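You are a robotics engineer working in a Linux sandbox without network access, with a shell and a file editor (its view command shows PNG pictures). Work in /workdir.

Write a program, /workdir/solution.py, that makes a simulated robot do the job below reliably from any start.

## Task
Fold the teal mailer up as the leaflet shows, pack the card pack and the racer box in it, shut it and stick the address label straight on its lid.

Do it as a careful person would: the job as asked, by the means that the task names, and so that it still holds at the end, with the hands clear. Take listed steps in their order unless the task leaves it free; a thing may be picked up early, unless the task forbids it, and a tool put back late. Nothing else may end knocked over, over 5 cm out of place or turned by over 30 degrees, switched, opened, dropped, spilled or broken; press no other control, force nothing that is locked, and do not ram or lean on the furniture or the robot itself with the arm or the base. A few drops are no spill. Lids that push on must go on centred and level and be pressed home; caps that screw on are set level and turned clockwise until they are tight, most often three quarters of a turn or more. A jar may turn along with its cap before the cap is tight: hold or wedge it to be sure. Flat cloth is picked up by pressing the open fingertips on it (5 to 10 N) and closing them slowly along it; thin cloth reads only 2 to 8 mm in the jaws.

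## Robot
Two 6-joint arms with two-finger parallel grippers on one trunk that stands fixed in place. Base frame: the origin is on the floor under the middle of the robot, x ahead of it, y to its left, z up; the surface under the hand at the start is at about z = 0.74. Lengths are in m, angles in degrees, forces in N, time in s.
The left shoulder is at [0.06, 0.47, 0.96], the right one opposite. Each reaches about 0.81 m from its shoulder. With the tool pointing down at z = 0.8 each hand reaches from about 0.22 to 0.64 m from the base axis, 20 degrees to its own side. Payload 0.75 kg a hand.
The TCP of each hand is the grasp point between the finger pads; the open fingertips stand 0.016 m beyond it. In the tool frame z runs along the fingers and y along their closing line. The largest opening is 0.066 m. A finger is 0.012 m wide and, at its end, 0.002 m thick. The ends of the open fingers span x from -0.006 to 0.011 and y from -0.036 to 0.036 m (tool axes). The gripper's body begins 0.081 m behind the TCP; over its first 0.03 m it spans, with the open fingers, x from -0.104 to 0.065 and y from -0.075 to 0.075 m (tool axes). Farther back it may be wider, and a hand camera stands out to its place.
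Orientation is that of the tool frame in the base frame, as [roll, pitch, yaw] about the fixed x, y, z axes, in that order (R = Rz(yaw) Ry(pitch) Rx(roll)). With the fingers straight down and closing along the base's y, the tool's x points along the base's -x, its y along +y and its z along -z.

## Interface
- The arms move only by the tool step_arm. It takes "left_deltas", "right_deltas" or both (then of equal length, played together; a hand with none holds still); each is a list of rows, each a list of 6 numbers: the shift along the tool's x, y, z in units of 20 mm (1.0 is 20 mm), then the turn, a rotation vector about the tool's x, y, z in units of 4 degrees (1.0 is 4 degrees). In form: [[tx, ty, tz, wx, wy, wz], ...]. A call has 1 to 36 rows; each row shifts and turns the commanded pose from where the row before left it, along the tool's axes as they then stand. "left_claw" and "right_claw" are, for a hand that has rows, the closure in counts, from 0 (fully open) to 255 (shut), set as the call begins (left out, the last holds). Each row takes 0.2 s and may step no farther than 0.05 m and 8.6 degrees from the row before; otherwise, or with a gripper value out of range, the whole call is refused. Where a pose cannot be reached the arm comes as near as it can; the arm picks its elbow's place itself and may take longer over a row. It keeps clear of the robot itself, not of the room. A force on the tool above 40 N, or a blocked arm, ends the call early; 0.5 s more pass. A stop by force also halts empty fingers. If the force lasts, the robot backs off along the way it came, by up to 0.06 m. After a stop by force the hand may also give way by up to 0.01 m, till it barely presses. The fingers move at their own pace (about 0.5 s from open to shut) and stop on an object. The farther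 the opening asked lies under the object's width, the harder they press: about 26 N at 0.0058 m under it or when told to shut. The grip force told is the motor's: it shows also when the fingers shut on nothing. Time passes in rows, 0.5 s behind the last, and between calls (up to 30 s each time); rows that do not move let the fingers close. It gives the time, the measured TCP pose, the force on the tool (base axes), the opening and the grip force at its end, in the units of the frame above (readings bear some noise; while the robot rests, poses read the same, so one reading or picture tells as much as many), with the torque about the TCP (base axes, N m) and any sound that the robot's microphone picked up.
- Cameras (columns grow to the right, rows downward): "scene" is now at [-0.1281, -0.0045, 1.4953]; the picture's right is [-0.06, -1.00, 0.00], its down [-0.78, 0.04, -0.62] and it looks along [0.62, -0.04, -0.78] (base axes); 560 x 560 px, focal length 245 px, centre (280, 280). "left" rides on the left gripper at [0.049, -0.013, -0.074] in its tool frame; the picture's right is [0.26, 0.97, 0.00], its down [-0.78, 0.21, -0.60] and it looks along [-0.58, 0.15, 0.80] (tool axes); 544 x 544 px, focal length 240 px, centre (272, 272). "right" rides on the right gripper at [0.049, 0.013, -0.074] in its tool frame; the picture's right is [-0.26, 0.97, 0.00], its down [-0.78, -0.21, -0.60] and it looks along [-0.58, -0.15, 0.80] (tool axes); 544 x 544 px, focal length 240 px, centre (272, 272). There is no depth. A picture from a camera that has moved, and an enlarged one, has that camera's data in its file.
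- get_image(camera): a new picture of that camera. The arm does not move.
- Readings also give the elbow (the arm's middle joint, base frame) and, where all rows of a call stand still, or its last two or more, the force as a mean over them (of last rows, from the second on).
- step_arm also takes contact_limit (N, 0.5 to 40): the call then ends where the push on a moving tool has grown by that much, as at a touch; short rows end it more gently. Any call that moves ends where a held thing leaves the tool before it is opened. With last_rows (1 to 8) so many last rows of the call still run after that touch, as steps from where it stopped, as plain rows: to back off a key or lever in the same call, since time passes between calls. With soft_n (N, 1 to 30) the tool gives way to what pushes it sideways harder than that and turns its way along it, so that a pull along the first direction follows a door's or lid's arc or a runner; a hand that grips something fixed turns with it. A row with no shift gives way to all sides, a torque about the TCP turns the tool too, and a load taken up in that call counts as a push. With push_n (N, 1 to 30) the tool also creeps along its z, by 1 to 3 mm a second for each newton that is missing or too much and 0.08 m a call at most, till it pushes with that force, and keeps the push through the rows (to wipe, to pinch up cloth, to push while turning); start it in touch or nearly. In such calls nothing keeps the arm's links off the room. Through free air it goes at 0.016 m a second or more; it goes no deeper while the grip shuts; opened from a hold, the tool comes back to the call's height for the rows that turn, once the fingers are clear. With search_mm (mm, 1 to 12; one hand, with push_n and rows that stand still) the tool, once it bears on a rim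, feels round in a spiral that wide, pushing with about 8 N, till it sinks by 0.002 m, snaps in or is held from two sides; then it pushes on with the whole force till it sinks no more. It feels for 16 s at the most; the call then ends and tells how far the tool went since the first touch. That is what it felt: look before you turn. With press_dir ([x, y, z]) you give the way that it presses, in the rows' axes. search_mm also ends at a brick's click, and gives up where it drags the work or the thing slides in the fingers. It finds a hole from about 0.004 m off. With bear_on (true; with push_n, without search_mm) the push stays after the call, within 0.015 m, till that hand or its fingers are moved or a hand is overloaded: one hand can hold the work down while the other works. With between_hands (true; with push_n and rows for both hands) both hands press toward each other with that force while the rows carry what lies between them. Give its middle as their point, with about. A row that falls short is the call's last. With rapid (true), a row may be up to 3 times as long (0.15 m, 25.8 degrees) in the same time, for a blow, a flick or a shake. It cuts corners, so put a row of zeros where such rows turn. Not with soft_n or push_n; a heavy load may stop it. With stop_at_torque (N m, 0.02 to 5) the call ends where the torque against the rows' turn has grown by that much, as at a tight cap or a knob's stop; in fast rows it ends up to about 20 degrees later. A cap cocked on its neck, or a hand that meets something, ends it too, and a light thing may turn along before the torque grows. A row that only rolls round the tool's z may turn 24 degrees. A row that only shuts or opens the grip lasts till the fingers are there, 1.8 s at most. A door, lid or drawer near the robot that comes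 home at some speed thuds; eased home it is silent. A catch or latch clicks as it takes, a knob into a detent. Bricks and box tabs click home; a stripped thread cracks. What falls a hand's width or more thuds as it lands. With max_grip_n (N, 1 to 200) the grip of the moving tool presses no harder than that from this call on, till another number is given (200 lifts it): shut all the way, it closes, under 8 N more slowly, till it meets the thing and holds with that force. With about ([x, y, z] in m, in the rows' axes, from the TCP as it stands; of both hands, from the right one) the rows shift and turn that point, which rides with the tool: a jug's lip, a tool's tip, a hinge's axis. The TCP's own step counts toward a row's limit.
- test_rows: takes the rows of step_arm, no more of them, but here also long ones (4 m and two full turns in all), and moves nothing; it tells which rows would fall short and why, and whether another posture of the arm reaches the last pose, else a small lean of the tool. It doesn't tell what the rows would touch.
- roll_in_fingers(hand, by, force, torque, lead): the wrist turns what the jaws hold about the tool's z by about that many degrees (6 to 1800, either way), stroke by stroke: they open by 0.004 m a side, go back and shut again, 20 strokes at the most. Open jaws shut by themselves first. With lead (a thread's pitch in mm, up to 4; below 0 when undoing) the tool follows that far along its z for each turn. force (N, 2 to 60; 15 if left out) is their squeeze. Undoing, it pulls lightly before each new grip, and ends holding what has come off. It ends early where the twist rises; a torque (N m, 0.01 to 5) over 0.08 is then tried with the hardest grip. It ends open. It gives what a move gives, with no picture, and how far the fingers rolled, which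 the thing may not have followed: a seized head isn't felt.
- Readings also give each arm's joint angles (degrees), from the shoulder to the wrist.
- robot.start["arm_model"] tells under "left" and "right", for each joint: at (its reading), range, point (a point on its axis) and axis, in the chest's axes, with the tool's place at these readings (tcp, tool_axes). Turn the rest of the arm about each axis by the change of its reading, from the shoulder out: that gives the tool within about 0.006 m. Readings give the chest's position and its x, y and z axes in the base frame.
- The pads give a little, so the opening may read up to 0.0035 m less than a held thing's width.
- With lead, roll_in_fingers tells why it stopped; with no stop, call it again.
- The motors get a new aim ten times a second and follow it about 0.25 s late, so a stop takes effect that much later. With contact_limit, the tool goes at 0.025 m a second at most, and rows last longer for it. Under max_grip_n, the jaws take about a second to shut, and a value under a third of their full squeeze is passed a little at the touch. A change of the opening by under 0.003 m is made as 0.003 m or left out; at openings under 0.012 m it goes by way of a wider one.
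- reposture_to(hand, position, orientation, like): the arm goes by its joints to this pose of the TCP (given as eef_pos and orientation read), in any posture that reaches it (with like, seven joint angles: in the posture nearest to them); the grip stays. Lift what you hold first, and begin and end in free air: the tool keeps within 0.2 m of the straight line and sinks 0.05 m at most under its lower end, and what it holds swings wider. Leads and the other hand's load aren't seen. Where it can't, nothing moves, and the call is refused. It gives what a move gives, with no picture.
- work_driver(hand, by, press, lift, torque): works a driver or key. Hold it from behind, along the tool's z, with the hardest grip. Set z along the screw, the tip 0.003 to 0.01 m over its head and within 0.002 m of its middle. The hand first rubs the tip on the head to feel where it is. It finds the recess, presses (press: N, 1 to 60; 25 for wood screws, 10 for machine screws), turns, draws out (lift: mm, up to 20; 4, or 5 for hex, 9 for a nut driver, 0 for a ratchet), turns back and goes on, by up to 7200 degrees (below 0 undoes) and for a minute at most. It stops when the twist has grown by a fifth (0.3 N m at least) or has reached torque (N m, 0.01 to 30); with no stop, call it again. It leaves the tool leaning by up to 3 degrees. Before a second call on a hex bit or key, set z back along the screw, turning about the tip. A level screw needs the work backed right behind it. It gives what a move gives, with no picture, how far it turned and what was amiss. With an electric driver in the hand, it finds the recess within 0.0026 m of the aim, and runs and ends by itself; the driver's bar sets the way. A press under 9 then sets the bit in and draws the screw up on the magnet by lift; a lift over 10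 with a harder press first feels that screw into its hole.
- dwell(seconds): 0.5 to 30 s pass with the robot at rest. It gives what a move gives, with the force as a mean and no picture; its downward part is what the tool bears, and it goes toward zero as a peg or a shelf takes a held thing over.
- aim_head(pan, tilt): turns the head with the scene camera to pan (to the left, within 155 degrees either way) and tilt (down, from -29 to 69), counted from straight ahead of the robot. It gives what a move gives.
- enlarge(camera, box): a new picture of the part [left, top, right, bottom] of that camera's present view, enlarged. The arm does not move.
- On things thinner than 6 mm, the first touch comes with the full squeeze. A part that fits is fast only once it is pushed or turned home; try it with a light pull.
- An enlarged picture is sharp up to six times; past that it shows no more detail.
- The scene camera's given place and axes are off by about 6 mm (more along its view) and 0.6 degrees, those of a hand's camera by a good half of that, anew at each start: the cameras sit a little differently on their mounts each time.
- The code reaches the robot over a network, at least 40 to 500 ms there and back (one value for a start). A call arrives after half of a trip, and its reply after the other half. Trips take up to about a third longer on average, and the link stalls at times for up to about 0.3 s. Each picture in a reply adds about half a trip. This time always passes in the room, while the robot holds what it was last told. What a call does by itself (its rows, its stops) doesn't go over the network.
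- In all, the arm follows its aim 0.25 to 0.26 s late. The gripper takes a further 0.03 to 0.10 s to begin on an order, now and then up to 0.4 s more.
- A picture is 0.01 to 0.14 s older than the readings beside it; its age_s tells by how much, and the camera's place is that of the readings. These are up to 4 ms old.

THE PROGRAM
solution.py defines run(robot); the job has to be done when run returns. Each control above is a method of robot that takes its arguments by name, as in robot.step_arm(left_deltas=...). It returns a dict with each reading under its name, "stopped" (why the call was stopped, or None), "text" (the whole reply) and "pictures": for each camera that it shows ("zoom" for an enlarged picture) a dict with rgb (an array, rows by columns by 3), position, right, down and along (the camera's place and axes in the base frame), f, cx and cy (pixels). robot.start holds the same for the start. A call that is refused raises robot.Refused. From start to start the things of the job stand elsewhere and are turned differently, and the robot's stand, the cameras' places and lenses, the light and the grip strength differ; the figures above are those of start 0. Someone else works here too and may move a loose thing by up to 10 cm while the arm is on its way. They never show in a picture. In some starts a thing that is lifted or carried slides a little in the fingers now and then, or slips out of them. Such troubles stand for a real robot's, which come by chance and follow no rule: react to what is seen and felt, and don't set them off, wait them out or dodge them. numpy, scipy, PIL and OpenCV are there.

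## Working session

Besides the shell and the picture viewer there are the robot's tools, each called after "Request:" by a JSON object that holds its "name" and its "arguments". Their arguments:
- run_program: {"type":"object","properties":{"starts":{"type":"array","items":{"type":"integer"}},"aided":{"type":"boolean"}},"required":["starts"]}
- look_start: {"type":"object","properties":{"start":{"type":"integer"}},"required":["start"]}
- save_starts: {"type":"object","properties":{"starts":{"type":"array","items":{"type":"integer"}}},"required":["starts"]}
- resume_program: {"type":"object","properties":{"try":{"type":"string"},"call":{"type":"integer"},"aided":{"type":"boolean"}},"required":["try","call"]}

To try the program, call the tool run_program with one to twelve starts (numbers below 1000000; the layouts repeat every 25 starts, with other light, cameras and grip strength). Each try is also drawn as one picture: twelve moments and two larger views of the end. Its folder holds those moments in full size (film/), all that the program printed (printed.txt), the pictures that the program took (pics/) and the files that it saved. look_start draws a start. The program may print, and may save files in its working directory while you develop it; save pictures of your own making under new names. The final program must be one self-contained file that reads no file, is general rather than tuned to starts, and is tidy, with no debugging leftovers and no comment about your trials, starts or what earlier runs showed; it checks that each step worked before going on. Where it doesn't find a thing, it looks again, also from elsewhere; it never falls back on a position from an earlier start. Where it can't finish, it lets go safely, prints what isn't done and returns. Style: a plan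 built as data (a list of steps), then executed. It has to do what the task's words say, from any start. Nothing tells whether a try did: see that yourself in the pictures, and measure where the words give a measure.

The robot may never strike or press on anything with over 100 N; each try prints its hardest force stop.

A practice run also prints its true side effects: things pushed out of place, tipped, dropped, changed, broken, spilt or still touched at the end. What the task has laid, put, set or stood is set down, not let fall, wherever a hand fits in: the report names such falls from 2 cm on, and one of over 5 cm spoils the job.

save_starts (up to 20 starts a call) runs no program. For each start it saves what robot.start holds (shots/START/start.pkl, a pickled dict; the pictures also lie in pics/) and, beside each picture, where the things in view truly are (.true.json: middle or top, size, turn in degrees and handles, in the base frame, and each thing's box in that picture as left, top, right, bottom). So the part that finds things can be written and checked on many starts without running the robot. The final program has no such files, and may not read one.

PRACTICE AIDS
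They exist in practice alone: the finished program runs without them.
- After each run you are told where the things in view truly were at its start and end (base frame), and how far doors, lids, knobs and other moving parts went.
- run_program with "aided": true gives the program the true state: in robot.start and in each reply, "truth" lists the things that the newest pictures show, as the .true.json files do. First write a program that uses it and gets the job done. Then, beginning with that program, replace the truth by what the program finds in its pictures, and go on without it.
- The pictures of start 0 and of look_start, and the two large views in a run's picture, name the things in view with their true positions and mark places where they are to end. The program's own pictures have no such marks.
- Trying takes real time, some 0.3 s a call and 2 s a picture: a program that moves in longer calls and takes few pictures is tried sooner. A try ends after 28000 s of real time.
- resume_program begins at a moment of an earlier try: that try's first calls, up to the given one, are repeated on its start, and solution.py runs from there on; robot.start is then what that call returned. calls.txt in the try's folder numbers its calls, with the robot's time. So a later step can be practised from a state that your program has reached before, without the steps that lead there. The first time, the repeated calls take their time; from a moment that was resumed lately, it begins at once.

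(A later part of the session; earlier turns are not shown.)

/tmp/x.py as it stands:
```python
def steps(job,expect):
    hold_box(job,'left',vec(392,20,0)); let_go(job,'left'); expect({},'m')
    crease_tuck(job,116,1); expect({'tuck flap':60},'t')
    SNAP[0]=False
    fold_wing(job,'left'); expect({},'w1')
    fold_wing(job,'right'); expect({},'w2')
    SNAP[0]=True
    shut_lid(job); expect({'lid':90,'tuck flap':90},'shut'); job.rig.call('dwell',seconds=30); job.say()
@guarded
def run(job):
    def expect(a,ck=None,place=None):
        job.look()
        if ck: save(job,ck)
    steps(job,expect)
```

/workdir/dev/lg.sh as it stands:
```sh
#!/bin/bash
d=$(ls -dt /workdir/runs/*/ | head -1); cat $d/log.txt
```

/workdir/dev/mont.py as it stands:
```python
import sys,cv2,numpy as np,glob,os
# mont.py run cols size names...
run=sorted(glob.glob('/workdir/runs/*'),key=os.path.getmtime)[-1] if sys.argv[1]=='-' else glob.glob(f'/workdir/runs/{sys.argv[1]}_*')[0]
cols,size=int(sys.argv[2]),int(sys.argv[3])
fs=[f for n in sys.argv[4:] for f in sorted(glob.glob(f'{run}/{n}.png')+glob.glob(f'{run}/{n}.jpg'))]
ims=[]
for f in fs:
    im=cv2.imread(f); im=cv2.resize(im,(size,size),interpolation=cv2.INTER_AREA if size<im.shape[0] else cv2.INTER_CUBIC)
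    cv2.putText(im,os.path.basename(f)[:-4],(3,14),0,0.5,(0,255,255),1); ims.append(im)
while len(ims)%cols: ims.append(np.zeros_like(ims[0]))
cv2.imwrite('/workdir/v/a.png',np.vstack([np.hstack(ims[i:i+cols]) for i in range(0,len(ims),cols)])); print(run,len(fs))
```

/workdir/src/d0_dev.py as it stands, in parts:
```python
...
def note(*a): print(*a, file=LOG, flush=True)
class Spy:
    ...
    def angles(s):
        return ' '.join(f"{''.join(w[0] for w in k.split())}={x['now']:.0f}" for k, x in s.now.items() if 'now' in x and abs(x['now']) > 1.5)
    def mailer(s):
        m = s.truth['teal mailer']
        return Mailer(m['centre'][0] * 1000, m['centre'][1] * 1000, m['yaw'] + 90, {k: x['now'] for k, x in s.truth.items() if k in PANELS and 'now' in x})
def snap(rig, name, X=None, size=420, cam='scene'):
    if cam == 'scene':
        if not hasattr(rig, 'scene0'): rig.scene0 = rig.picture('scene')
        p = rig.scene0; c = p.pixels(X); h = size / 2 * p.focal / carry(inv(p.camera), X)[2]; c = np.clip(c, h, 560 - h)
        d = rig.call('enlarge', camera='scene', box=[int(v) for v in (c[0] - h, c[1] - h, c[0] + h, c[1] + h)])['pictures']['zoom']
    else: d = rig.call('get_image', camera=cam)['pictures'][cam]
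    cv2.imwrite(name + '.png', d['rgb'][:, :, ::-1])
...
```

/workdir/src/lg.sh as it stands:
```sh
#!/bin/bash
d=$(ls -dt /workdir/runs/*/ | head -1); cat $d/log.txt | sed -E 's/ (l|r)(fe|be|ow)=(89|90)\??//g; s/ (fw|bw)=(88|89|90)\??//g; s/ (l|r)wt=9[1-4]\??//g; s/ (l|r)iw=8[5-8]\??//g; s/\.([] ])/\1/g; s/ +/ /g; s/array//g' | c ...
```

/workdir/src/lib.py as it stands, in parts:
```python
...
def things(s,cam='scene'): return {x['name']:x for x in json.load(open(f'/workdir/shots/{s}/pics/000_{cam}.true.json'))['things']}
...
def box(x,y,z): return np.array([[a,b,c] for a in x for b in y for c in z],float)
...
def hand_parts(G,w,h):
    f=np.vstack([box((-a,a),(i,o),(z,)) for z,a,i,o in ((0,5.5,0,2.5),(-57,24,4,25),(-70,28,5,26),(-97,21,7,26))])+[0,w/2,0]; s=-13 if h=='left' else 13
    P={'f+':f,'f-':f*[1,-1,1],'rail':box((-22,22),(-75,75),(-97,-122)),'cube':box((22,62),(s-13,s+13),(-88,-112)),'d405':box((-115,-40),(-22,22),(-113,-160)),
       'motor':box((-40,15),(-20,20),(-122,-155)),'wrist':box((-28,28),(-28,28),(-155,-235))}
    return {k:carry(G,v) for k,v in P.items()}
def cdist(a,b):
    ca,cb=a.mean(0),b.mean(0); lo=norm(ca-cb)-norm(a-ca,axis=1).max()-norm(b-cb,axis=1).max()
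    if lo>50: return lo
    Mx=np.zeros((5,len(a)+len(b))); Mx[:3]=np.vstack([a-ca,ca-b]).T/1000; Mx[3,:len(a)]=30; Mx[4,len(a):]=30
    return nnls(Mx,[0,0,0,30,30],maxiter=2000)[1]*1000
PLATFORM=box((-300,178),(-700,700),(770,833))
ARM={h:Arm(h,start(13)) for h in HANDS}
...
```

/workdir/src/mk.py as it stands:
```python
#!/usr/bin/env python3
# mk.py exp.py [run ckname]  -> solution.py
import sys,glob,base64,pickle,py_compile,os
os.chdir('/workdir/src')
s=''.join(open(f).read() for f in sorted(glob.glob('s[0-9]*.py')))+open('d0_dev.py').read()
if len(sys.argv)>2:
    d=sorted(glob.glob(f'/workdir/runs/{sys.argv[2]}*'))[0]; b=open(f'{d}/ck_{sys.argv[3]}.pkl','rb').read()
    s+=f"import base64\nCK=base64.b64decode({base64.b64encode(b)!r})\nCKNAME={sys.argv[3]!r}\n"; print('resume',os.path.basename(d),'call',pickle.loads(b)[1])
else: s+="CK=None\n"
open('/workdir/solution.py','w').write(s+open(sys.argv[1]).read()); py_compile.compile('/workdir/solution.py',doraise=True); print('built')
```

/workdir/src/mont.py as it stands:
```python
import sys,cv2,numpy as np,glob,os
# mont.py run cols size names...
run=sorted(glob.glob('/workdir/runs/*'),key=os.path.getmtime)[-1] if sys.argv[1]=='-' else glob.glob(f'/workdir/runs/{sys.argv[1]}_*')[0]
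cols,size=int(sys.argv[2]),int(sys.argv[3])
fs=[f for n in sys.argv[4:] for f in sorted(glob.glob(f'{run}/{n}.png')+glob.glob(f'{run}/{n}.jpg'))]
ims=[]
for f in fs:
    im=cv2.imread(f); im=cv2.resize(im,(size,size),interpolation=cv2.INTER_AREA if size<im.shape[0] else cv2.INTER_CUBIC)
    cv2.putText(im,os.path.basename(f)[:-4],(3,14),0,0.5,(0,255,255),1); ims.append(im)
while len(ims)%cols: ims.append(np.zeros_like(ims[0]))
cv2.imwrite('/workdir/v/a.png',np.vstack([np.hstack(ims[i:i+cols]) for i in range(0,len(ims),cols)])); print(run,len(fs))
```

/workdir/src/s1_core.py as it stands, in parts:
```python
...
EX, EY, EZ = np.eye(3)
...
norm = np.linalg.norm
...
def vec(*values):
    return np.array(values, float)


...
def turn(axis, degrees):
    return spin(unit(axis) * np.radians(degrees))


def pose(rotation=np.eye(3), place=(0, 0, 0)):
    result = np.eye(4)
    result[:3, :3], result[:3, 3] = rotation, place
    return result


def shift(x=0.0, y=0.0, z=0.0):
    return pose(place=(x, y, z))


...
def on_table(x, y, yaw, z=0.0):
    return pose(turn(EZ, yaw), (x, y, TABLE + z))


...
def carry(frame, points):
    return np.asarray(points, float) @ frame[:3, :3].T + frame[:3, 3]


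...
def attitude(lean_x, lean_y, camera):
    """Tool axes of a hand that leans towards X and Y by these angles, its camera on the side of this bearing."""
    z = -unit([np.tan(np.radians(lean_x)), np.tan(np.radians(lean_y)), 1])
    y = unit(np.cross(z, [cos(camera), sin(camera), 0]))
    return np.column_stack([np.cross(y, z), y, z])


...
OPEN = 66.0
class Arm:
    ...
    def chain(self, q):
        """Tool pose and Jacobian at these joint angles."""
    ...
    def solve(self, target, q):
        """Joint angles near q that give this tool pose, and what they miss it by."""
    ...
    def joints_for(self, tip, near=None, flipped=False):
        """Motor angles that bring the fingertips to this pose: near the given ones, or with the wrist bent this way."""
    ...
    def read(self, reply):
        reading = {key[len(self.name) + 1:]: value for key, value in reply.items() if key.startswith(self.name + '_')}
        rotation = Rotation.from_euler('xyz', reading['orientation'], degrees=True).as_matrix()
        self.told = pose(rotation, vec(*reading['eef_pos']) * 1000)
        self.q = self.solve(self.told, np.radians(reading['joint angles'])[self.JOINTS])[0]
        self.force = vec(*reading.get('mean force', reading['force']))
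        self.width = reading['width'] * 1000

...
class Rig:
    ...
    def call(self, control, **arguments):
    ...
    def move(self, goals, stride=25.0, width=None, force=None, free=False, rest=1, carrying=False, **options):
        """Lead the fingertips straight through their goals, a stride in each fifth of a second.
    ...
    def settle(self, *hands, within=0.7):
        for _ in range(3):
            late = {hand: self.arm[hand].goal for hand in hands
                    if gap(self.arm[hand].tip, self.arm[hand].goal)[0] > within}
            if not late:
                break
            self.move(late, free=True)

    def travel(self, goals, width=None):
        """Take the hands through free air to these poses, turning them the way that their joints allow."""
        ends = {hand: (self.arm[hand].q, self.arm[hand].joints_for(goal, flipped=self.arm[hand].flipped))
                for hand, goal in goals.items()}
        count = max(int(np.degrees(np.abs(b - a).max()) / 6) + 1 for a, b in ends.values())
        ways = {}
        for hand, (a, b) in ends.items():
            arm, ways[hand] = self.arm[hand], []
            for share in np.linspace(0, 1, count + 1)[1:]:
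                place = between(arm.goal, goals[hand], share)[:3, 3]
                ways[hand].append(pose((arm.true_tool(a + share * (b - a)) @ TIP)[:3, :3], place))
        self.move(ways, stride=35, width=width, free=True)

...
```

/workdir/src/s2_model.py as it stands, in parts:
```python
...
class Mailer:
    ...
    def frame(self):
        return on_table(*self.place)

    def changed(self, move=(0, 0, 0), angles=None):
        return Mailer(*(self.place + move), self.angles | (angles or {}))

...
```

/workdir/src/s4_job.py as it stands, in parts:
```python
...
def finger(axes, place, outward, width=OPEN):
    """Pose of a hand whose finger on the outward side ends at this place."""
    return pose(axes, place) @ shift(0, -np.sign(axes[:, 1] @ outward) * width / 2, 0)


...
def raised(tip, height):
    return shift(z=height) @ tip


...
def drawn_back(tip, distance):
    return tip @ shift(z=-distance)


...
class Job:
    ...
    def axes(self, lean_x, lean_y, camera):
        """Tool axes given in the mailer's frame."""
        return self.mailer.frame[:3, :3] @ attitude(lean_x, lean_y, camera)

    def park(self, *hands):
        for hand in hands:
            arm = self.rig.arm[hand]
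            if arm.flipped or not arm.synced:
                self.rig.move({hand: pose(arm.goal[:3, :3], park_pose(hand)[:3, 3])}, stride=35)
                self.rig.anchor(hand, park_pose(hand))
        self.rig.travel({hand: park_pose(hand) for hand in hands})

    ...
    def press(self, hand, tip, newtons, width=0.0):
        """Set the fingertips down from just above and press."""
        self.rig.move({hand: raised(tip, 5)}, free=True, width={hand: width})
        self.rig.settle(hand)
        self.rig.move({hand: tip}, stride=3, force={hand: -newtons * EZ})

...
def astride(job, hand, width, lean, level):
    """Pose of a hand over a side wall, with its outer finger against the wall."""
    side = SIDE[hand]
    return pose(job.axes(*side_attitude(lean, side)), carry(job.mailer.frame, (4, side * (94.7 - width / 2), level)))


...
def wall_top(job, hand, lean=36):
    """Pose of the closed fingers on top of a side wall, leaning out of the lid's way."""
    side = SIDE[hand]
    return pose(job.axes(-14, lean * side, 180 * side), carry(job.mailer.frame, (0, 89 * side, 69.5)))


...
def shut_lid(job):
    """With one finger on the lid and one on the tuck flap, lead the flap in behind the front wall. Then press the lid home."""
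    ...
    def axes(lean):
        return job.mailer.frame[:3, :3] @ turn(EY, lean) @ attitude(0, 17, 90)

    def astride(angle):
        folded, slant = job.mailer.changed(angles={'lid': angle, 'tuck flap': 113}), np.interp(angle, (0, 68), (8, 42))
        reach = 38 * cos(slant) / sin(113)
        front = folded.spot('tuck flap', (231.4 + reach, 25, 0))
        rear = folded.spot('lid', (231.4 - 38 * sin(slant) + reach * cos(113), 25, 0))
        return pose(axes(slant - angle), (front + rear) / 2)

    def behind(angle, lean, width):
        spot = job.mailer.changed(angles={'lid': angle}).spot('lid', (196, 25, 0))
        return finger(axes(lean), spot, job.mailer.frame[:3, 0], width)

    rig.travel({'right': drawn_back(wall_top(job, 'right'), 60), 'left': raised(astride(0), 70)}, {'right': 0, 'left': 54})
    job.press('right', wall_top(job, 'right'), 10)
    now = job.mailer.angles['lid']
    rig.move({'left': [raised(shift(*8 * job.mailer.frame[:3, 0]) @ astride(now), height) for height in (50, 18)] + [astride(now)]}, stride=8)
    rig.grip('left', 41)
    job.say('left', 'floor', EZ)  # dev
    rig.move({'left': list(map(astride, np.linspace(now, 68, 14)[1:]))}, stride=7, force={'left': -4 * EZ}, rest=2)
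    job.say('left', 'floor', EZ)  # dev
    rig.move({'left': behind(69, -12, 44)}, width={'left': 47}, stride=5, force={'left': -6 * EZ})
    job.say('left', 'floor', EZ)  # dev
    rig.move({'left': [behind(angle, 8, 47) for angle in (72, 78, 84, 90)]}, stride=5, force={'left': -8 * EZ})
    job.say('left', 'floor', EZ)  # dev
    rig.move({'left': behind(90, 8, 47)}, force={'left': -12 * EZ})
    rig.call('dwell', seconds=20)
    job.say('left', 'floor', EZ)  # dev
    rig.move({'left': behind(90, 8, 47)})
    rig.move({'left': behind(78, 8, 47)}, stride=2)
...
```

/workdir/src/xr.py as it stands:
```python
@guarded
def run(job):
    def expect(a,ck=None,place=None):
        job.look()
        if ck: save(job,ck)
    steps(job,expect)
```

Request:
{"name": "resume_program", "arguments": {"try": "062_start13", "call": 615, "aided": true}}

```text
start 13: the program ran to its end; ended at 1411 s after 159 calls; force stops 0; side effects: none; picture: runs/070_start13/film.png
truly, at the start (base frame, m): teal mailer middle [0.348, 0.0, 0.741], turned -90.0 degrees; card pack middle [0.345, 0.323, 0.758], turned -6.0 degrees; teal mailer inside top [0.352, 0.0, 0.743], turned -90.0 degrees; racer box middle [0.365, 0.452, 0.76], turned -13.0 degrees; address label middle [0.278, -0.348, 0.815], turned -99.0 degrees; teal mailer right outer wall middle [0.347, -0.126, 0.741], turned to -0.0 degrees (shut 90.0, open 0.0); teal mailer left inner wall middle [0.348, 0.197, 0.741], turned to 0.0 degrees (shut 90.0, open 0.0); teal mailer right wall top middle [0.347, -0.162, 0.741], turned to 0.0 degrees (shut 90.0, open 0.0); teal mailer right front ear middle [0.26, -0.115, 0.741], turned to -0.0 degrees (shut 90.0, open 0.0); teal mailer left wall top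 middle [0.348, 0.162, 0.741], turned to 0.0 degrees (shut 90.0, open 0.0); teal mailer right back ear middle [0.435, -0.115, 0.741], turned to 0.0 degrees (shut 90.0, open 0.0); teal mailer right inner wall middle [0.347, -0.197, 0.741], turned to 0.0 degrees (shut 90.0, open 0.0); teal mailer left outer wall middle [0.348, 0.126, 0.741], turned to -0.0 degrees (shut 90.0, open 0.0); teal mailer front wall middle [0.259, 0.0, 0.741], turned to 0.0 degrees (shut 90.0, open 0.0); teal mailer back wall middle [0.437, 0.0, 0.741], turned to -0.0 degrees (shut 90.0, open 0.0); teal mailer left back ear middle [0.436, 0.115, 0.741], turned to 0.0 degrees (shut 90.0, open 0.0)
truly, at the end (base frame, m): teal mailer middle [0.395, 0.012, 0.741], turned -92.0 degrees; card pack middle [0.395, -0.012, 0.752], turned -91.0 degrees; racer box middle [0.399, 0.048, 0.754], turned 179.0 degrees; address label middle [0.278, -0.348, 0.815], turned -99.0 degrees; label feeder middle [0.319, -0.355, 0.777], turned -99.0 degrees; teal mailer left lid wing middle [0.394, 0.095, 0.818], turned to 88.3 degrees (shut 90.0, open 0.0); order board middle [0.355, 0.392, 0.744], turned -9.0 degrees; teal mailer left wall top middle [0.398, 0.102, 0.806], turned to 93.6 degrees (shut 90.0, open 0.0); teal mailer right wall top middle [0.393, -0.078, 0.807], turned to 83.2 degrees (shut 90.0, open 0.0); teal mailer right lid wing middle [0.389, -0.07, 0.818], turned to 91.3 degrees (shut 90.0, open 0.0); teal mailer left outer wall middle [0.398, 0.105, 0.774], turned to 89.6 degrees (shut 90.0, open 0.0); teal mailer left inner wall middle [0.398, 0.098, 0.774], turned to 85.8 degrees (shut 90.0, open 0.0); teal mailer right outer wall middle [0.393, -0.082, 0.774], turned to 89.6 degrees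 (shut 90.0, open 0.0); teal mailer right inner wall middle [0.393, -0.075, 0.775], turned to 96.1 degrees (shut 90.0, open 0.0); teal mailer tuck flap middle [0.333, 0.014, 0.86], turned to 52.7 degrees (shut 90.0, open 0.0); teal mailer lid middle [0.405, 0.012, 0.838], turned to 54.2 degrees (shut 90.0, open 0.0)
truly, parts that move: teal mailer right outer wall turns from 90 (shut) to 0 (open) degrees: -0 at the start, -0 to 90.4 on the way, 89.6 at the end; teal mailer left inner wall turns from 90 (shut) to 0 (open) degrees: 0 at the start, 0 to 87.1 on the way, 85.8 at the end; teal mailer right wall top turns from 90 (shut) to 0 (open) degrees: 0 at the start, 0 to 83.2 on the way, 83.2 at the end; teal mailer right front ear turns from 90 (shut) to 0 (open) degrees: -0 at the start, -0 to 90 on the way, 89.5 at the end; teal mailer left wall top turns from 90 (shut) to 0 (open) degrees: 0 at the start, 0 to 94.8 on the way, 93.6 at the end; teal mailer right back ear turns from 90 (shut) to 0 (open) degrees: 0 at the start, 0 to 90 on the way, 90 at the end; teal mailer right inner wall turns from 90 (shut) to 0 (open) degrees: 0 at the start, 0 to 98.6 on the way, 96.1 at the end; teal mailer left outer wall turns from 90 (shut) to 0 (open) degrees: -0 at the start, -0 to 89.6 on the way, 89.6 at the end
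```

```bash
cd /workdir/src; ./lg.sh 230 | sed -E 's/ (rwt|riw)=[0-9]+//g'; python3 mont.py - 4 380 's*'
```

```text
look [393 20 0]? rw=4 ('c', ([ 0., -24., 3]), 0) ('r', ([ 2., 36., 3]), 1)
== checkpoint m call 638 t 1081.6
s00 tf=114 rw=4 at [393 19 0] tip [267.6 57.6 0.7] F [-5 3 6] w 1.9
look [393 19 0] tf=60? rw=4 ('c', ([ 0., -24., 3]), 0) ('r', ([ 2., 36., 3]), 1)
== checkpoint t call 669 t 1145.8
s01 lw=86 tf=60 at [394 17 -2] tip [178.3 126.4 3 ] F [-6 11 4] w 1.9
s02 lw=40 rw=4 at [392 17 -1] tip [235.4 168.6 -15 ] F [ 8 -8 -3] w 35.7
s03 lw=153 tf=60 at [389 19 0] tip [175.9 148.1 5.5] F [ 10 -11 -6] w 27.0
s04 lw=87 rw=4 at [389 18 0] tip [217.5 148 -56.1] F [ 9 -4 -7] w 66.1
look [392 20 0] tf=60 lw=87? rw=4 ('c', ([ 0., -24., 3]), 0) ('r', ([ 2., 36., 3]), 1)
== checkpoint w1 call 703 t 1227.5
s05 rw=86 lw=87 tf=60 at [392 20 1] tip [ 178 -122.6 2.8] F [ -6 -13 2] w 1.9
s06 lw=87 rw=40 at [390 19 0] tip [ 234.5 -162.7 20.8] F [ 8 8 -3] w 35.7
STOP 721 stopped in row 5 (right hand): the held thing left the tool; the commanded pose is now the measured one
trouble {'right': (([ 37., 41., 91., 93., 50., -128]), (np.float64(24.49848424963237), np.float64(2.316504731735877)))}
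s07 rw=158 lwt=95 l=-2 tf=60 lw=87 at [386 15 -1] tip [ 181.6 -148.9 5.6] F [ 8 8 -9] w 23.6
s08 lwt=95 lw=87 rw=91 at [390 18 0] tip [ 230.1 -142.4 -56.5] F [ 9 5 -6] w 65.7
look [395 12 -2] tf=60 lw=87? rw=91 ('c', ([ 0.8, -24 , 3 ]), 1) ('r', ([ 2.8, 35.1, 3 ]), 1)
== checkpoint w2 call 742 t 1313.6
s09 tf=80 rw=91 lw=87 at [395 12 -2] tip [ 20.9 19.3 185.4] F [ 17 -15 3] w 40.7
s10 rw=91 tf=107 l=57 lw=88 at [395 12 -2] tip [-11.5 16.8 111.4] F [-1 -1 7] w 41.4
s11 rw=91 tf=88 l=60 lw=88 at [395 12 -2] tip [-12.5 18.8 107.6] F [-8 8 2] w 45.6
s12 rw=91 l=83 tf=63 lw=89 at [395 12 -2] tip [-63.6 24 82.1] F [ 2 -1 7] w 48.3
s13 rw=91 l=86 tf=50 fw=91 lw=89 at [395 12 -2] tip [-64 24.7 78.1] F [ 1 -2 9] w 48.3
s14 rw=91 tf=52 l=63 lw=88 fw=91 at [395 12 -2] tip [-57.5 18 110.4] F [-1 -1 -7] w 48.3
look [395 12 -2] fw=91? l=54? tf=53 lw=88 rw=91 ('c', ([ 0.8, -24 , 3 ]), 1) ('r', ([ 2.7, 36.1, 3 ]), 1)
== checkpoint shut call 772 t 1376.7
s15 lw=88 rw=91 tf=53 at [395 12 -2] tip [ -12.2 -303.2 221.4] F [-3 -1 -1] w 0.0
/workdir/runs/070_start13 8
```

```bash
cd /workdir/src; python3 mont.py - 3 400 s09 s10 s11
```

```text
/workdir/runs/070_start13 3
```

View /workdir/v/a.png

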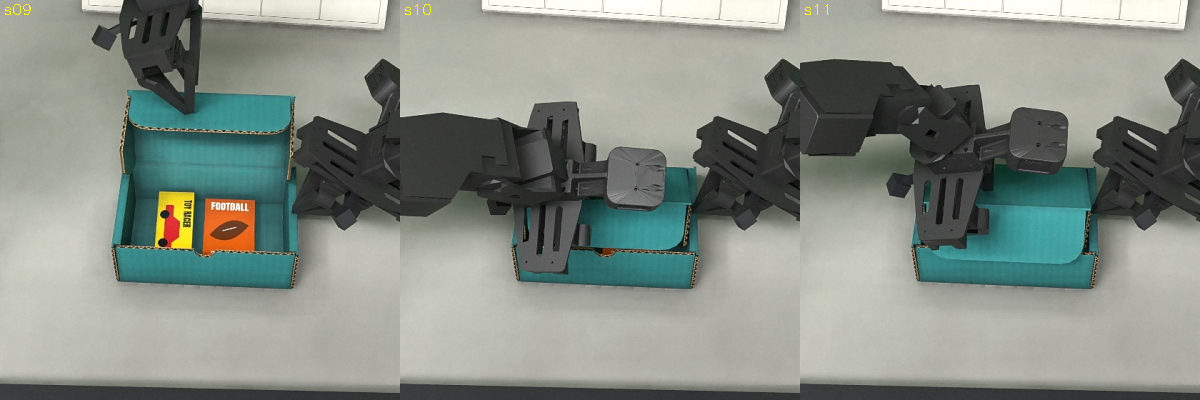

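```bash
cd /workdir/src; python3 - <<'E'
s=open('s1_core.py').read()
s=s.replace('''    def travel(self, goals, width=None):''','''    def insist(self, hand, push, most, within=2.5):
        """Push harder and harder, up to this many newtons, till the fingertips have got to their goal."""
        arm = self.arm[hand]
        for _ in range(4):
            short = (arm.goal - arm.tip)[:3, 3]
            note('insist', short.round(1), push.round(1))  # dev
            if norm(short) < within:
                break
            jacobian = arm.chain(arm.q)[1][:3]
            push = push + 0.7 * np.linalg.solve(jacobian / arm.STIFFNESS @ jacobian.T, short)
            push = push * min(1, most / norm(push))
            self.move({hand: arm.goal}, force={hand: push}, rest=2)
        return push

    def travel(self, goals, width=None):''')
open('s1_core.py','w').write(s)
s=open('s4_job.py').read()
a=s.index("    rig.travel({'right': drawn_back(wall_top(job, 'right'), 60)"); b=s.index("    rig.move({'left': behind(69, -12, 44)}")
s=s[:a]+'''    def on_tuck(angle, above=0.0):
        spot = job.mailer.changed(angles={'tuck flap': angle}).spot('tuck flap', (273.5, 25, -above))
        return finger(axes(8 - lid), spot, -job.mailer.frame[:3, 0], 54)

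    lid, tuck = job.mailer.angles['lid'], job.mailer.angles['tuck flap']
    rig.travel({'right': drawn_back(wall_top(job, 'right'), 60), 'left': raised(on_tuck(tuck), 40)}, {'right': 0, 'left': 54})
    job.press('right', wall_top(job, 'right'), 10)
    rig.move({'left': raised(on_tuck(tuck), 5)}, free=True)
    rig.settle('left')
    rig.move({'left': list(map(on_tuck, np.linspace(tuck, 110, 7)))}, stride=6, force={'left': -6 * EZ}, rest=2)
    rig.insist('left', -6 * EZ, 18)
    job.say('left', 'floor', EZ)  # dev
    rig.move({'left': astride(lid)}, width={'left': 41}, force={'left': -6 * EZ}, rest=3)
    job.say('left', 'floor', EZ)  # dev
    rig.move({'left': list(map(astride, np.linspace(lid, 50, 10)[1:]))}, stride=7, force={'left': -4 * EZ}, rest=2)
    push = rig.insist('left', -4 * EZ, 14)
    job.say('left', 'floor', EZ)  # dev
    rig.move({'left': list(map(astride, np.linspace(50, 68, 5)[1:]))}, stride=5, force={'left': push}, rest=2)
    rig.insist('left', push, 14)
    job.say('left', 'floor', EZ)  # dev
'''+s[b:]
open('s4_job.py','w').write(s)
E
cat > x11.py <<'E'
def steps(job,expect):
    SNAP[0]=True
    shut_lid(job); expect({'lid':90,'tuck flap':90},'shut'); job.rig.call('dwell',seconds=30); job.say()
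E
cat x11.py xr.py > /tmp/x.py; python3 mk.py /tmp/x.py 070 w2
```

```text
resume 070_start13 call 742
built
```

Request:
{"name": "resume_program", "arguments": {"try": "070_start13", "call": 742, "aided": true}}

```text
start 13: the program ran to its end; ended at 1423 s after 42 calls; force stops 0; side effects: none; picture: runs/071_start13/film.png
truly, at the start (base frame, m): teal mailer middle [0.348, 0.0, 0.741], turned -90.0 degrees; card pack middle [0.345, 0.323, 0.758], turned -6.0 degrees; teal mailer inside top [0.352, 0.0, 0.743], turned -90.0 degrees; racer box middle [0.365, 0.452, 0.76], turned -13.0 degrees; address label middle [0.278, -0.348, 0.815], turned -99.0 degrees; teal mailer right outer wall middle [0.347, -0.126, 0.741], turned to -0.0 degrees (shut 90.0, open 0.0); teal mailer left inner wall middle [0.348, 0.197, 0.741], turned to 0.0 degrees (shut 90.0, open 0.0); teal mailer right wall top middle [0.347, -0.162, 0.741], turned to 0.0 degrees (shut 90.0, open 0.0); teal mailer right front ear middle [0.26, -0.115, 0.741], turned to -0.0 degrees (shut 90.0, open 0.0); teal mailer left wall top middle [0.348, 0.162, 0.741], turned to 0.0 degrees (shut 90.0, open 0.0); teal mailer right back ear middle [0.435, -0.115, 0.741], turned to 0.0 degrees (shut 90.0, open 0.0); teal mailer right inner wall middle [0.347, -0.197, 0.741], turned to 0.0 degrees (shut 90.0, open 0.0); teal mailer left outer wall middle [0.348, 0.126, 0.741], turned to -0.0 degrees (shut 90.0, open 0.0); teal mailer front wall middle [0.259, 0.0, 0.741], turned to 0.0 degrees (shut 90.0, open 0.0); teal mailer back wall middle [0.437, 0.0, 0.741], turned to -0.0 degrees (shut 90.0, open 0.0); teal mailer left back ear middle [0.436, 0.115, 0.741], turned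 to 0.0 degrees (shut 90.0, open 0.0)
truly, at the end (base frame, m): teal mailer middle [0.396, 0.012, 0.741], turned -92.0 degrees; address label middle [0.278, -0.348, 0.815], turned -99.0 degrees; label feeder middle [0.319, -0.355, 0.777], turned -99.0 degrees; order board middle [0.355, 0.392, 0.744], turned -9.0 degrees; teal mailer left wall top middle [0.398, 0.102, 0.806], turned to 93.6 degrees (shut 90.0, open 0.0); teal mailer right wall top middle [0.393, -0.078, 0.807], turned to 82.5 degrees (shut 90.0, open 0.0); teal mailer left outer wall middle [0.398, 0.105, 0.774], turned to 89.6 degrees (shut 90.0, open 0.0); teal mailer left lid wing middle [0.399, 0.094, 0.78], turned to 89.1 degrees (shut 90.0, open 0.0); teal mailer left inner wall middle [0.398, 0.098, 0.774], turned to 85.8 degrees (shut 90.0, open 0.0); teal mailer right outer wall middle [0.393, -0.082, 0.774], turned to 89.6 degrees (shut 90.0, open 0.0); teal mailer right inner wall middle [0.393, -0.075, 0.775], turned to 96.8 degrees (shut 90.0, open 0.0); teal mailer right lid wing middle [0.395, -0.07, 0.78], turned to 91.3 degrees (shut 90.0, open 0.0); teal mailer lid middle [0.396, 0.012, 0.804], turned to 91.5 degrees (shut 90.0, open 0.0); teal mailer front wall middle [0.339, 0.013, 0.774], turned to 89.4 degrees (shut 90.0, open 0.0); teal mailer tuck flap middle [0.342, 0.013, 0.773], turned to 88.1 degrees (shut 90.0, open 0.0); teal mailer back wall middle [0.452, 0.01, 0.774], turned to 90.9 degrees (shut 90.0, open 0.0)
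truly, parts that move: teal mailer right outer wall turns from 90 (shut) to 0 (open) degrees: -0 at the start, -0 to 90.4 on the way, 89.6 at the end; teal mailer left inner wall turns from 90 (shut) to 0 (open) degrees: 0 at the start, 0 to 87.1 on the way, 85.8 at the end; teal mailer right wall top turns from 90 (shut) to 0 (open) degrees: 0 at the start, 0 to 82.5 on the way, 82.5 at the end; teal mailer right front ear turns from 90 (shut) to 0 (open) degrees: -0 at the start, -0 to 90.1 on the way, 89.5 at the end; teal mailer left wall top turns from 90 (shut) to 0 (open) degrees: 0 at the start, 0 to 94.8 on the way, 93.6 at the end; teal mailer right back ear turns from 90 (shut) to 0 (open) degrees: 0 at the start, 0 to 90.1 on the way, 90 at the end; teal mailer right inner wall turns from 90 (shut) to 0 (open) degrees: 0 at the start, 0 to 98.6 on the way, 96.8 at the end; teal mailer left outer wall turns from 90 (shut) to 0 (open) degrees: -0 at the start, -0 to 89.6 on the way, 89.6 at the end
```

```bash
cd /workdir/src; ./lg.sh 230 | sed -E 's/ (rwt|riw)=[0-9]+//g'; python3 mont.py - 3 380 's*'
```

```text
insist [-0.2 0.3 -1.4] [-0 -0 -6]
s00 tf=109 rw=91 l=2 lw=87 at [395 12 -2] tip [ 15.9 24.8 164.4] F [ 2 -2 7] w 54.7
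s01 tf=113 rw=91 lw=87 at [395 12 -2] tip [ 18.9 24.6 162.9] F [ 16 -14 3] w 40.7
insist [ 1.5 1.4 -10.5] [-0 -0 -4]
insist [ 2.2 1.1 -2.1] [ 3.6 -4.1 -9.9]
insist [1 1.2 0.7] [ 5 -5.1 -11.3]
s02 rw=91 tf=113 l=50 lw=88 at [395 12 -2] tip [ -1.4 23.5 115.9] F [-8 9 5] w 41.0
insist [2.9 1.4 1.3] [ 5 -5.1 -11.3]
insist [1.9 1.2 0.9] [ 5.6 -4.5 -10.8]
s03 rw=91 tf=109 l=69 lw=89 at [396 12 -2] tip [-12.7 23.3 94.3] F [-8 10 4] w 41.4
s04 rw=91 tf=105 l=68 lw=89 at [396 12 -2] tip [-10.6 28.4 95.9] F [-7 9 1] w 47.5
s05 rw=91 l=91 tf=88 lw=89 at [396 12 -2] tip [-63.7 29.2 73.8] F [ 2 -1 6] w 47.5
s06 rw=91 l=92 tf=88 lw=89 at [396 12 -2] tip [-62.6 29.3 71.8] F [-5 7 10] w 46.7
s07 rw=91 l=92 tf=88 lw=89 at [396 12 -2] tip [-59.6 22.1 100.8] F [ 0 -0 -6] w 47.1
look [396 12 -2] l=92 tf=88? lw=89 rw=91 ('c', ([ -0.2, -24 , 3 ]), 1) ('r', ([ 1.7, 36.1, 3 ]), 1)
== checkpoint shut call 782 t 1389.6
s08 lw=89 rw=91 l=92 at [396 12 -2] tip [ -13.9 -302.3 221.9] F [-3 -1 -1] w 0.0
/workdir/runs/071_start13 9
```

```bash
cd /workdir/src; cat > x13.py <<'E'
@guarded
def run(job):
    rig=job.rig; L=rig.robot.truth['address label']; c=vec(*L['centre'])*1000; f=on_table(c[0],c[1],L['yaw']+90,75)
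    note(L); note(rig.robot.truth.get('label feeder'))
    snap(rig,'a0',c+(30,0,-20),240)
    a=rig.arm['right']
    for i,(lx,ly,cam,p) in enumerate(((0,-10,180,(0,30,70)),(-10,35,90,(-50,50,15)),(0,55,90,(-35,75,5)))):
        G=pose(f[:3,:3]@attitude(lx,ly,cam),carry(f,p))
        try:
            rig.travel({'right':G},{'right':OPEN}); snap(rig,f'b{i}',cam='right')
            d=rig.call('enlarge',camera='right',box=[150,150,400,400])['pictures']['zoom']; cv2.imwrite(f'c{i}.png',d['rgb'][:,:,::-1])
        except Setback as e: note(i,e)
    job.park('right')
    # guard map
    note('park',a.told[:3,3])
E
python3 - <<'E'
from lib import *
for s in range(25):
    L=things(s)['address label']; print(s,np.round(np.array(L['centre'])*1000),round(L['yaw']+90),end=' | ')
print(things(13)['address label'])
E
python3 mk.py x13.py 071 shut
```

```text
0 [ 338. -431.  815.] 10 | 1 [ 320. -432.  815.] -18 | 2 [ 252. -374.  815.] 4 | 3 [ 267. -351.  815.] -10 | 4 [ 254. -364.  815.] 6 | 5 [ 227. -384.  815.] -23 | 6 [ 307. -506.  815.] -2 | 7 [ 321. -366.  815.] 32 | 8 [ 227. -453.  815.] -2 | 9 [ 364. -408.  815.] -28 | 10 [ 358. -452.  815.] 8 | 11 [ 327. -333.  815.] -30 | 12 [ 230. -413.  815.] -23 | 13 [ 278. -348.  815.] -9 | 14 [ 251. -418.  815.] 2 | 15 [ 246. -421.  815.] 7 | 16 [ 277. -432.  815.] 27 | 17 [ 268. -334.  815.] -1 | 18 [ 298. -421.  815.] 3 | 19 [ 321. -386.  815.] -15 | 20 [ 258. -311.  815.] -34 | 21 [ 360. -429.  815.] -38 | 22 [ 373. -387.  815.] 22 | 23 [ 325. -341.  815.] -30 | 24 [ 284. -423.  815.] 30 | {'name': 'address label', 'centre': [0.278, -0.348, 0.815], 'size': [0.059, 0.083, 0.0], 'yaw': -99.0, 'tilt': 0, 'foot_top_z': [0.814, 0.816], 'box': [376, 300, 396, 323]}
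resume 071_start13 call 782
built
```

Request:
{"name": "resume_program", "arguments": {"try": "071_start13", "call": 782, "aided": true}}

```text
start 13: the program ran to its end; ended at 1408 s after 9 calls; force stops 0; side effects: none; picture: runs/072_start13/film.png
truly, at the start (base frame, m): teal mailer middle [0.348, 0.0, 0.741], turned -90.0 degrees; card pack middle [0.345, 0.323, 0.758], turned -6.0 degrees; teal mailer inside top [0.352, 0.0, 0.743], turned -90.0 degrees; racer box middle [0.365, 0.452, 0.76], turned -13.0 degrees; address label middle [0.278, -0.348, 0.815], turned -99.0 degrees; teal mailer right outer wall middle [0.347, -0.126, 0.741], turned to -0.0 degrees (shut 90.0, open 0.0); teal mailer left inner wall middle [0.348, 0.197, 0.741], turned to 0.0 degrees (shut 90.0, open 0.0); teal mailer right wall top middle [0.347, -0.162, 0.741], turned to 0.0 degrees (shut 90.0, open 0.0); teal mailer right front ear middle [0.26, -0.115, 0.741], turned to -0.0 degrees (shut 90.0, open 0.0); teal mailer left wall top middle [0.348, 0.162, 0.741], turned to 0.0 degrees (shut 90.0, open 0.0); teal mailer right back ear middle [0.435, -0.115, 0.741], turned to 0.0 degrees (shut 90.0, open 0.0); teal mailer right inner wall middle [0.347, -0.197, 0.741], turned to 0.0 degrees (shut 90.0, open 0.0); teal mailer left outer wall middle [0.348, 0.126, 0.741], turned to -0.0 degrees (shut 90.0, open 0.0); teal mailer front wall middle [0.259, 0.0, 0.741], turned to 0.0 degrees (shut 90.0, open 0.0); teal mailer back wall middle [0.437, 0.0, 0.741], turned to -0.0 degrees (shut 90.0, open 0.0); teal mailer left back ear middle [0.436, 0.115, 0.741], turned to 0.0 degrees (shut 90.0, open 0.0)
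truly, at the end (base frame, m): teal mailer middle [0.396, 0.012, 0.741], turned -92.0 degrees; card pack middle [0.395, -0.012, 0.752], turned -91.0 degrees; teal mailer inside top [0.4, 0.012, 0.743], turned -92.0 degrees; racer box middle [0.399, 0.048, 0.754], turned 179.0 degrees; address label middle [0.278, -0.348, 0.815], turned -99.0 degrees; label feeder middle [0.319, -0.355, 0.777], turned -99.0 degrees; order board middle [0.355, 0.392, 0.744], turned -9.0 degrees; teal mailer left wall top middle [0.398, 0.102, 0.806], turned to 93.6 degrees (shut 90.0, open 0.0); teal mailer right wall top middle [0.393, -0.078, 0.807], turned to 82.5 degrees (shut 90.0, open 0.0); teal mailer left outer wall middle [0.398, 0.105, 0.774], turned to 89.6 degrees (shut 90.0, open 0.0); teal mailer left lid wing middle [0.399, 0.094, 0.78], turned to 89.1 degrees (shut 90.0, open 0.0); teal mailer left inner wall middle [0.398, 0.098, 0.774], turned to 85.8 degrees (shut 90.0, open 0.0); teal mailer right outer wall middle [0.393, -0.082, 0.774], turned to 89.6 degrees (shut 90.0, open 0.0); teal mailer right inner wall middle [0.393, -0.075, 0.775], turned to 96.8 degrees (shut 90.0, open 0.0); teal mailer right lid wing middle [0.395, -0.07, 0.78], turned to 91.3 degrees (shut 90.0, open 0.0); teal mailer right back ear middle [0.424, -0.079, 0.772], turned to 89.5 degrees (shut 90.0, open 0.0)
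truly, parts that move: teal mailer right outer wall turns from 90 (shut) to 0 (open) degrees: -0 at the start, -0 to 90.4 on the way, 89.6 at the end; teal mailer left inner wall turns from 90 (shut) to 0 (open) degrees: 0 at the start, 0 to 85.8 on the way, 85.8 at the end; teal mailer right wall top turns from 90 (shut) to 0 (open) degrees: 0 at the start, 0 to 82.5 on the way, 82.5 at the end; teal mailer right front ear turns from 90 (shut) to 0 (open) degrees: -0 at the start, -0 to 89.5 on the way, 89.5 at the end; teal mailer left wall top turns from 90 (shut) to 0 (open) degrees: 0 at the start, 0 to 93.6 on the way, 93.6 at the end; teal mailer right back ear turns from 90 (shut) to 0 (open) degrees: 0 at the start, 0 to 90.1 on the way, 89.5 at the end; teal mailer right inner wall turns from 90 (shut) to 0 (open) degrees: 0 at the start, 0 to 96.9 on the way, 96.8 at the end; teal mailer left outer wall turns from 90 (shut) to 0 (open) degrees: -0 at the start, -0 to 89.6 on the way, 89.6 at the end
```

```bash
cd /workdir/src; ./lg.sh 330; python3 mont.py - 3 500 a0 'b*' 'c?'
```

```text
{'name': 'address label', 'centre': [0.278, -0.348, 0.815], 'size': [0.059, 0.083, 0.0], 'yaw': -99.0, 'tilt': 0, 'foot_top_z': [0.814, 0.816]}
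{'name': 'label feeder', 'centre': [0.319, -0.355, 0.777], 'size': [0.12, 0.118, 0.075], 'yaw': -99.0, 'tilt': 0, 'foot_top_z': [0.74, 0.815]}
1 the right hand cannot reach [ 236 -291 830]
park [ 371.5 -297.9 969.5]
/workdir/runs/072_start13 5
```

View /workdir/v/a.png

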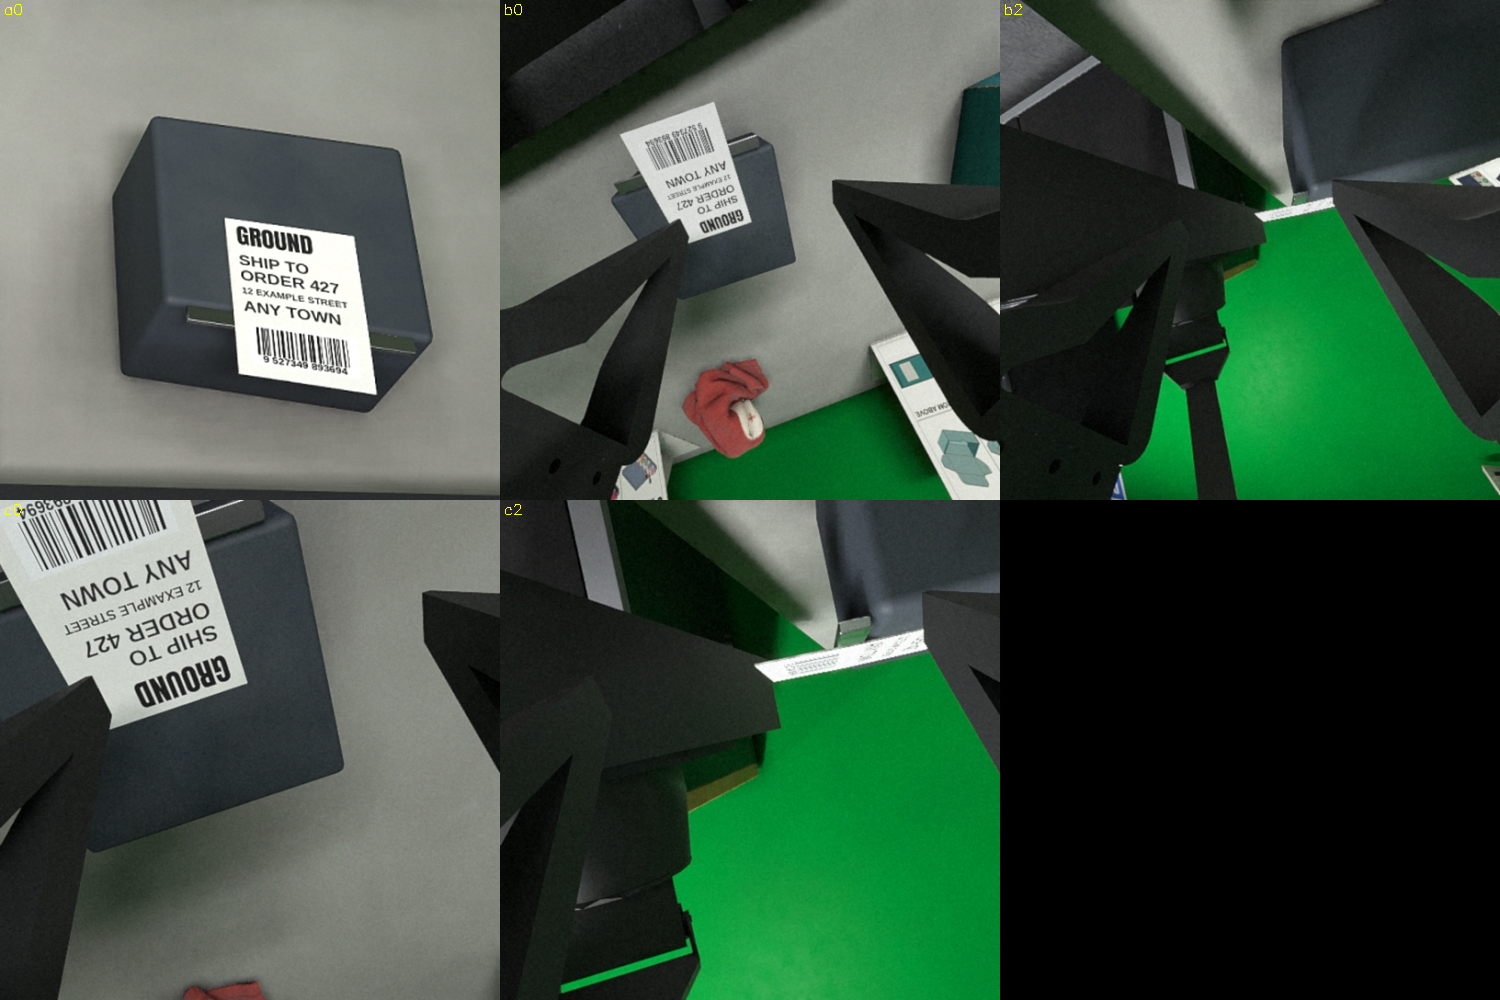

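```bash
cd /workdir/src; cat > o16.py <<'E'
from lib import *
import sys
def label_frame(s):
    L=things(s)['address label']; return on_table(L['centre'][0]*1000,L['centre'][1]*1000,L['yaw']+90,75)
def lg(f,beta,psi,cam,p=(-33,0,8)):
    # beta: swing to the left within the pad plane; psi: bend of the end
    return f@shift(*p)@pose(turn(EY,psi)@turn(EZ,180-beta)@np.column_stack([cam*EY,-cam*EZ,-EX]))
def clear(s,G,w):
    F=carry(label_frame(s),box((-13,101),(-59,59),(-75,0))); H=hand_parts(G,w,'right')
    g={k+'-P':cdist(v,PLATFORM) for k,v in H.items()}|{k+'-F':cdist(v,F)+25 for k,v in H.items() if k[0]!='f'}
    k=min(g,key=g.get); return g[k]
a=ARM['right']
def score(s,beta,psi,cam):
    f=label_frame(s); G=lg(f,beta,psi,cam); A=lg(f,beta,psi,cam,(-42,0,2)); out=(-99,'')
    for fl in (False,True):
        try:
            q=None; mg=99
            for t in (shift(*f[:3,0]*-12)@A,A,G,raised(shift(*f[:3,0]*30)@G,70)):
                q=a.joints_for(t,q,fl); mg=min(mg,np.degrees(np.minimum(q-a.limits[:,0],a.limits[:,1]-q)).min()*2,abs(np.degrees(q[4]))*1.5)
            out=max(out,(min(mg,clear(s,shift(*f[:3,0]*-12)@A,24)-10),'f' if fl else ''))
        except Setback: pass
    return out
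if __name__=='__main__':
  for psi in (45,60,75):
    for beta in (-45,-25,0,25,45):
      for cam in (1,-1):
        r=[score(s,beta,psi,cam) for s in range(25)]
        print(f'{psi} {beta:3d} {cam:2d}',*[f'{v:3.0f}{k or " "}' if v>-99 else '  . ' for v,k in r],sep='')
E
python3 o16.py
```

```text
45 -45  1-10f-10f-10f  . -10f  . -10f 19f-10f-10f  3f-10f  .   . -10f-10f-10f  . -10f  . -10f-10f 46f-10f-10f
45 -45 -1-10f-10f-10f  . -10f  . -10f 19f-10f-10f  3f-10f  .   . -10f-10f-10f  . -10f-10f-10f-10f 46 -10f-10f
45 -25  1-10f  .   .   .   . -10f-10f -6f  . -10f -4f-10f  .   .   .   . -10f  .   .   . -10f-10f 23f-10f-10f
45 -25 -1-10f  .   .   .   .   . -10f -6f  . -10f -4f-10f  .   .   .   . -10f  . -10f  . -10f-10f 23 -10f-10f
45   0  1  . -10f-10f-10f-10f-10f  . -10f  .   5f -8f-10f-10f-10f  .   .   . -10f  . -10f-10f 13f  7f-10f  . 
45   0 -1-10 -10f-10f-10f-10f-10f  . -10   .   5f -8 -10f-10f-10f  .   .   . -10f  . -10f-10f 13f  7f-10f-10f
45  25  1-10f-10f-10f-10f-10f-10f-10f-10f-10f 25f-10f -4f-10f-10f-10f-10f  . -10f-10f-10f-10f 43  -6f -5f  . 
45  25 -1-10f-10f-10f-10f-10f-10f-10f-10f-10f 25f-10f -4f-10f-10f-10f-10f  . -10f-10f-10f-10f 43f -6f -5f  . 
45  45  1-10f-10f-10f-10f-10f-10f-10f-10f-10f 51 -10f 19 -10f-10f-10f-10f-10f-10f-10f-10f-10f 68  -7f 17 -10f
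45  45 -1-10f-10f-10f-10f-10f-10f-10f-10f-10f 32f-10f 19 -10f-10f-10f-10f-10f-10f-10f-10f-10f 34  -7f 17 -10f
60 -45  1 10f-10f-10f  . -10f  . -10f 30f-10f -3f 24f-10f  .   . -10f-10f-10f  . -10f-10f-10f -6f 58f-10f -1f
60 -45 -1 10 -10 -10   . -10   . -10  30 -10f -3  24 -10f  .   . -10 -10 -10f-10 -10 -10 -10f-10  58   .  -1f
60 -25  1 11f  5f  . -10f  .   .   5f 23f  .  13f 23f  5f  . -10f  . -10f  1f-10f  4f  5f-10f 15  47f  5f  5f
60 -25 -1 11   5   .   .   .   .   5  23 -10  13f 23   5f  . -10f  . -10   1   .   4   5 -10f 12f 47   5f  5 
60   0  1  .  19 -10 -10 -10 -10f 10f 15f  .  31   5f 21 -10f -8   .   .  -6f-10   4  20 -10f 38   9f 21  -1f
60   0 -1  5  19f-10f-10f-10f-10f 10  17   .  31f  8  21f-10f -8f  .   .  -6 -10f  4f 20f-10f 38f 11  21f -1 
60  25  1  5   8 -10 -10f-10 -10f  5   5 -10  47  11  24 -10f -8f-10 -10   . -10  -0   6  -9f 60  19  23   . 
60  25 -1  5f  8f-10f-10f-10f-10f  5f  5f-10f 47f 11f 24f-10f -8f-10f-10f  . -10f -0f  6f -9f 60f 19f 23f  . 
60  45  1-10   7 -10f-10f-10f-10f-10 -10 -10f 61   5  31 -10f-10f-10f-10f-10 -10f-10   4 -10f 69   6  29 -10 
60  45 -1-10f  7f-10f-10f-10f-10f-10f-10f-10f 33f  5f 17f-10f-10f-10f-10f-10f-10f-10f  4f-10f 27f  6f 19f-10f
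75 -45  1 30f  6f-10f-10f-10f  .   6f 54f-10f 18f 45f  6f  . -10f-10f-10f 10f-10f  6f  6f-10f 15f 62f  4f 21f
75 -45 -1 30  -3 -10 -10 -10   .   6  54 -10  13  45 -10   . -10 -10 -10  10 -10   6   5 -10f -7  78 -10  21 
75 -25  1 38f 25f-10f-10f-10f-10  21f 52f-10f 16  49f  5   .  -4f-10f-10f 12f -8f 16f 26 -10   8  60f  4  20f
75 -25 -1 38  22f-10f-10f-10f  .  21  52 -10f 17  49   .   .  -4f-10f-10f 12  -8f 16f 25f-10f  9  67   .  20 
75   0  1 33  36 -10f -6 -10f-10  27  34 -10  48  33  45 -10   3f-10f-10   5f -4f 19  36  -7  51  34  43  12 
75   0 -1 33  36 -10f -6f-10f-10f 27  34 -10  20f 33  25f-10f  3f-10 -10   5f -4f 19  29  -7f 22f 34  25f 12 
75  25  1 31  36 -10  -3 -10 -10  23f 20f-10  75  38  54 -10   5 -10 -10  -5f -8  13  34   0  85  44f 53  -1f
75  25 -1 31f 36f-10f -3f-10f-10f 23f 25f-10f 43f 38f 28f-10f  5f-10f-10f -5f -8f 13f 34f  0f 38f 44f 29f -1f
75  45  1  7  28 -10  -7 -10 -10   6 -10 -10  71  23  55 -10   2 -10 -10 -10 -10   6  23   5  66  27  54 -10 
75  45 -1  7f 28f-10f -7f-10f-10f  6f  6f-10f 29f 23f 15f-10f  2f-10f-10f-10f-10f  6f 23f  5f 24f 27f 17f-10f
```

```bash
cd /workdir/src; python3 - <<'E'
from o16 import *
for s in (13,3,2,5):
    f=label_frame(s); A=shift(*f[:3,0]*-12)@lg(f,0,75,1,(-42,0,2)); H=hand_parts(A,24,'right')
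    print(s,A[:3,3].round(),A[:3,2].round(2),{k:round(cdist(v,PLATFORM)) for k,v in H.items()}, qs('right',A))
E
```

```text
13 [ 225. -340.  817.] [ 0.26 -0.04 -0.97] {'f+': 13, 'f-': 53, 'rail': 58, 'cube': 62, 'd405': 88, 'motor': 97, 'wrist': 126} [ 52 -11 154 -25  32  -8]
3 [ 214. -342.  817.] [ 0.25 -0.04 -0.97] {'f+': 4, 'f-': 42, 'rail': 58, 'cube': 62, 'd405': 87, 'motor': 97, 'wrist': 126} [ 55 -12 156 -26  33  -4]
2 [ 198. -378.  817.] [ 0.26  0.02 -0.97] {'f+': 0, 'f-': 28, 'rail': 58, 'cube': 62, 'd405': 87, 'motor': 97, 'wrist': 126} [ 48 -24 165 -21  30 -28]
5 [ 177. -363.  817.] [ 0.24 -0.1  -0.97] {'f+': 0, 'f-': 4, 'rail': 58, 'cube': 62, 'd405': 87, 'motor': 97, 'wrist': 126} [ 63 -17 160 -24  39  15]
```

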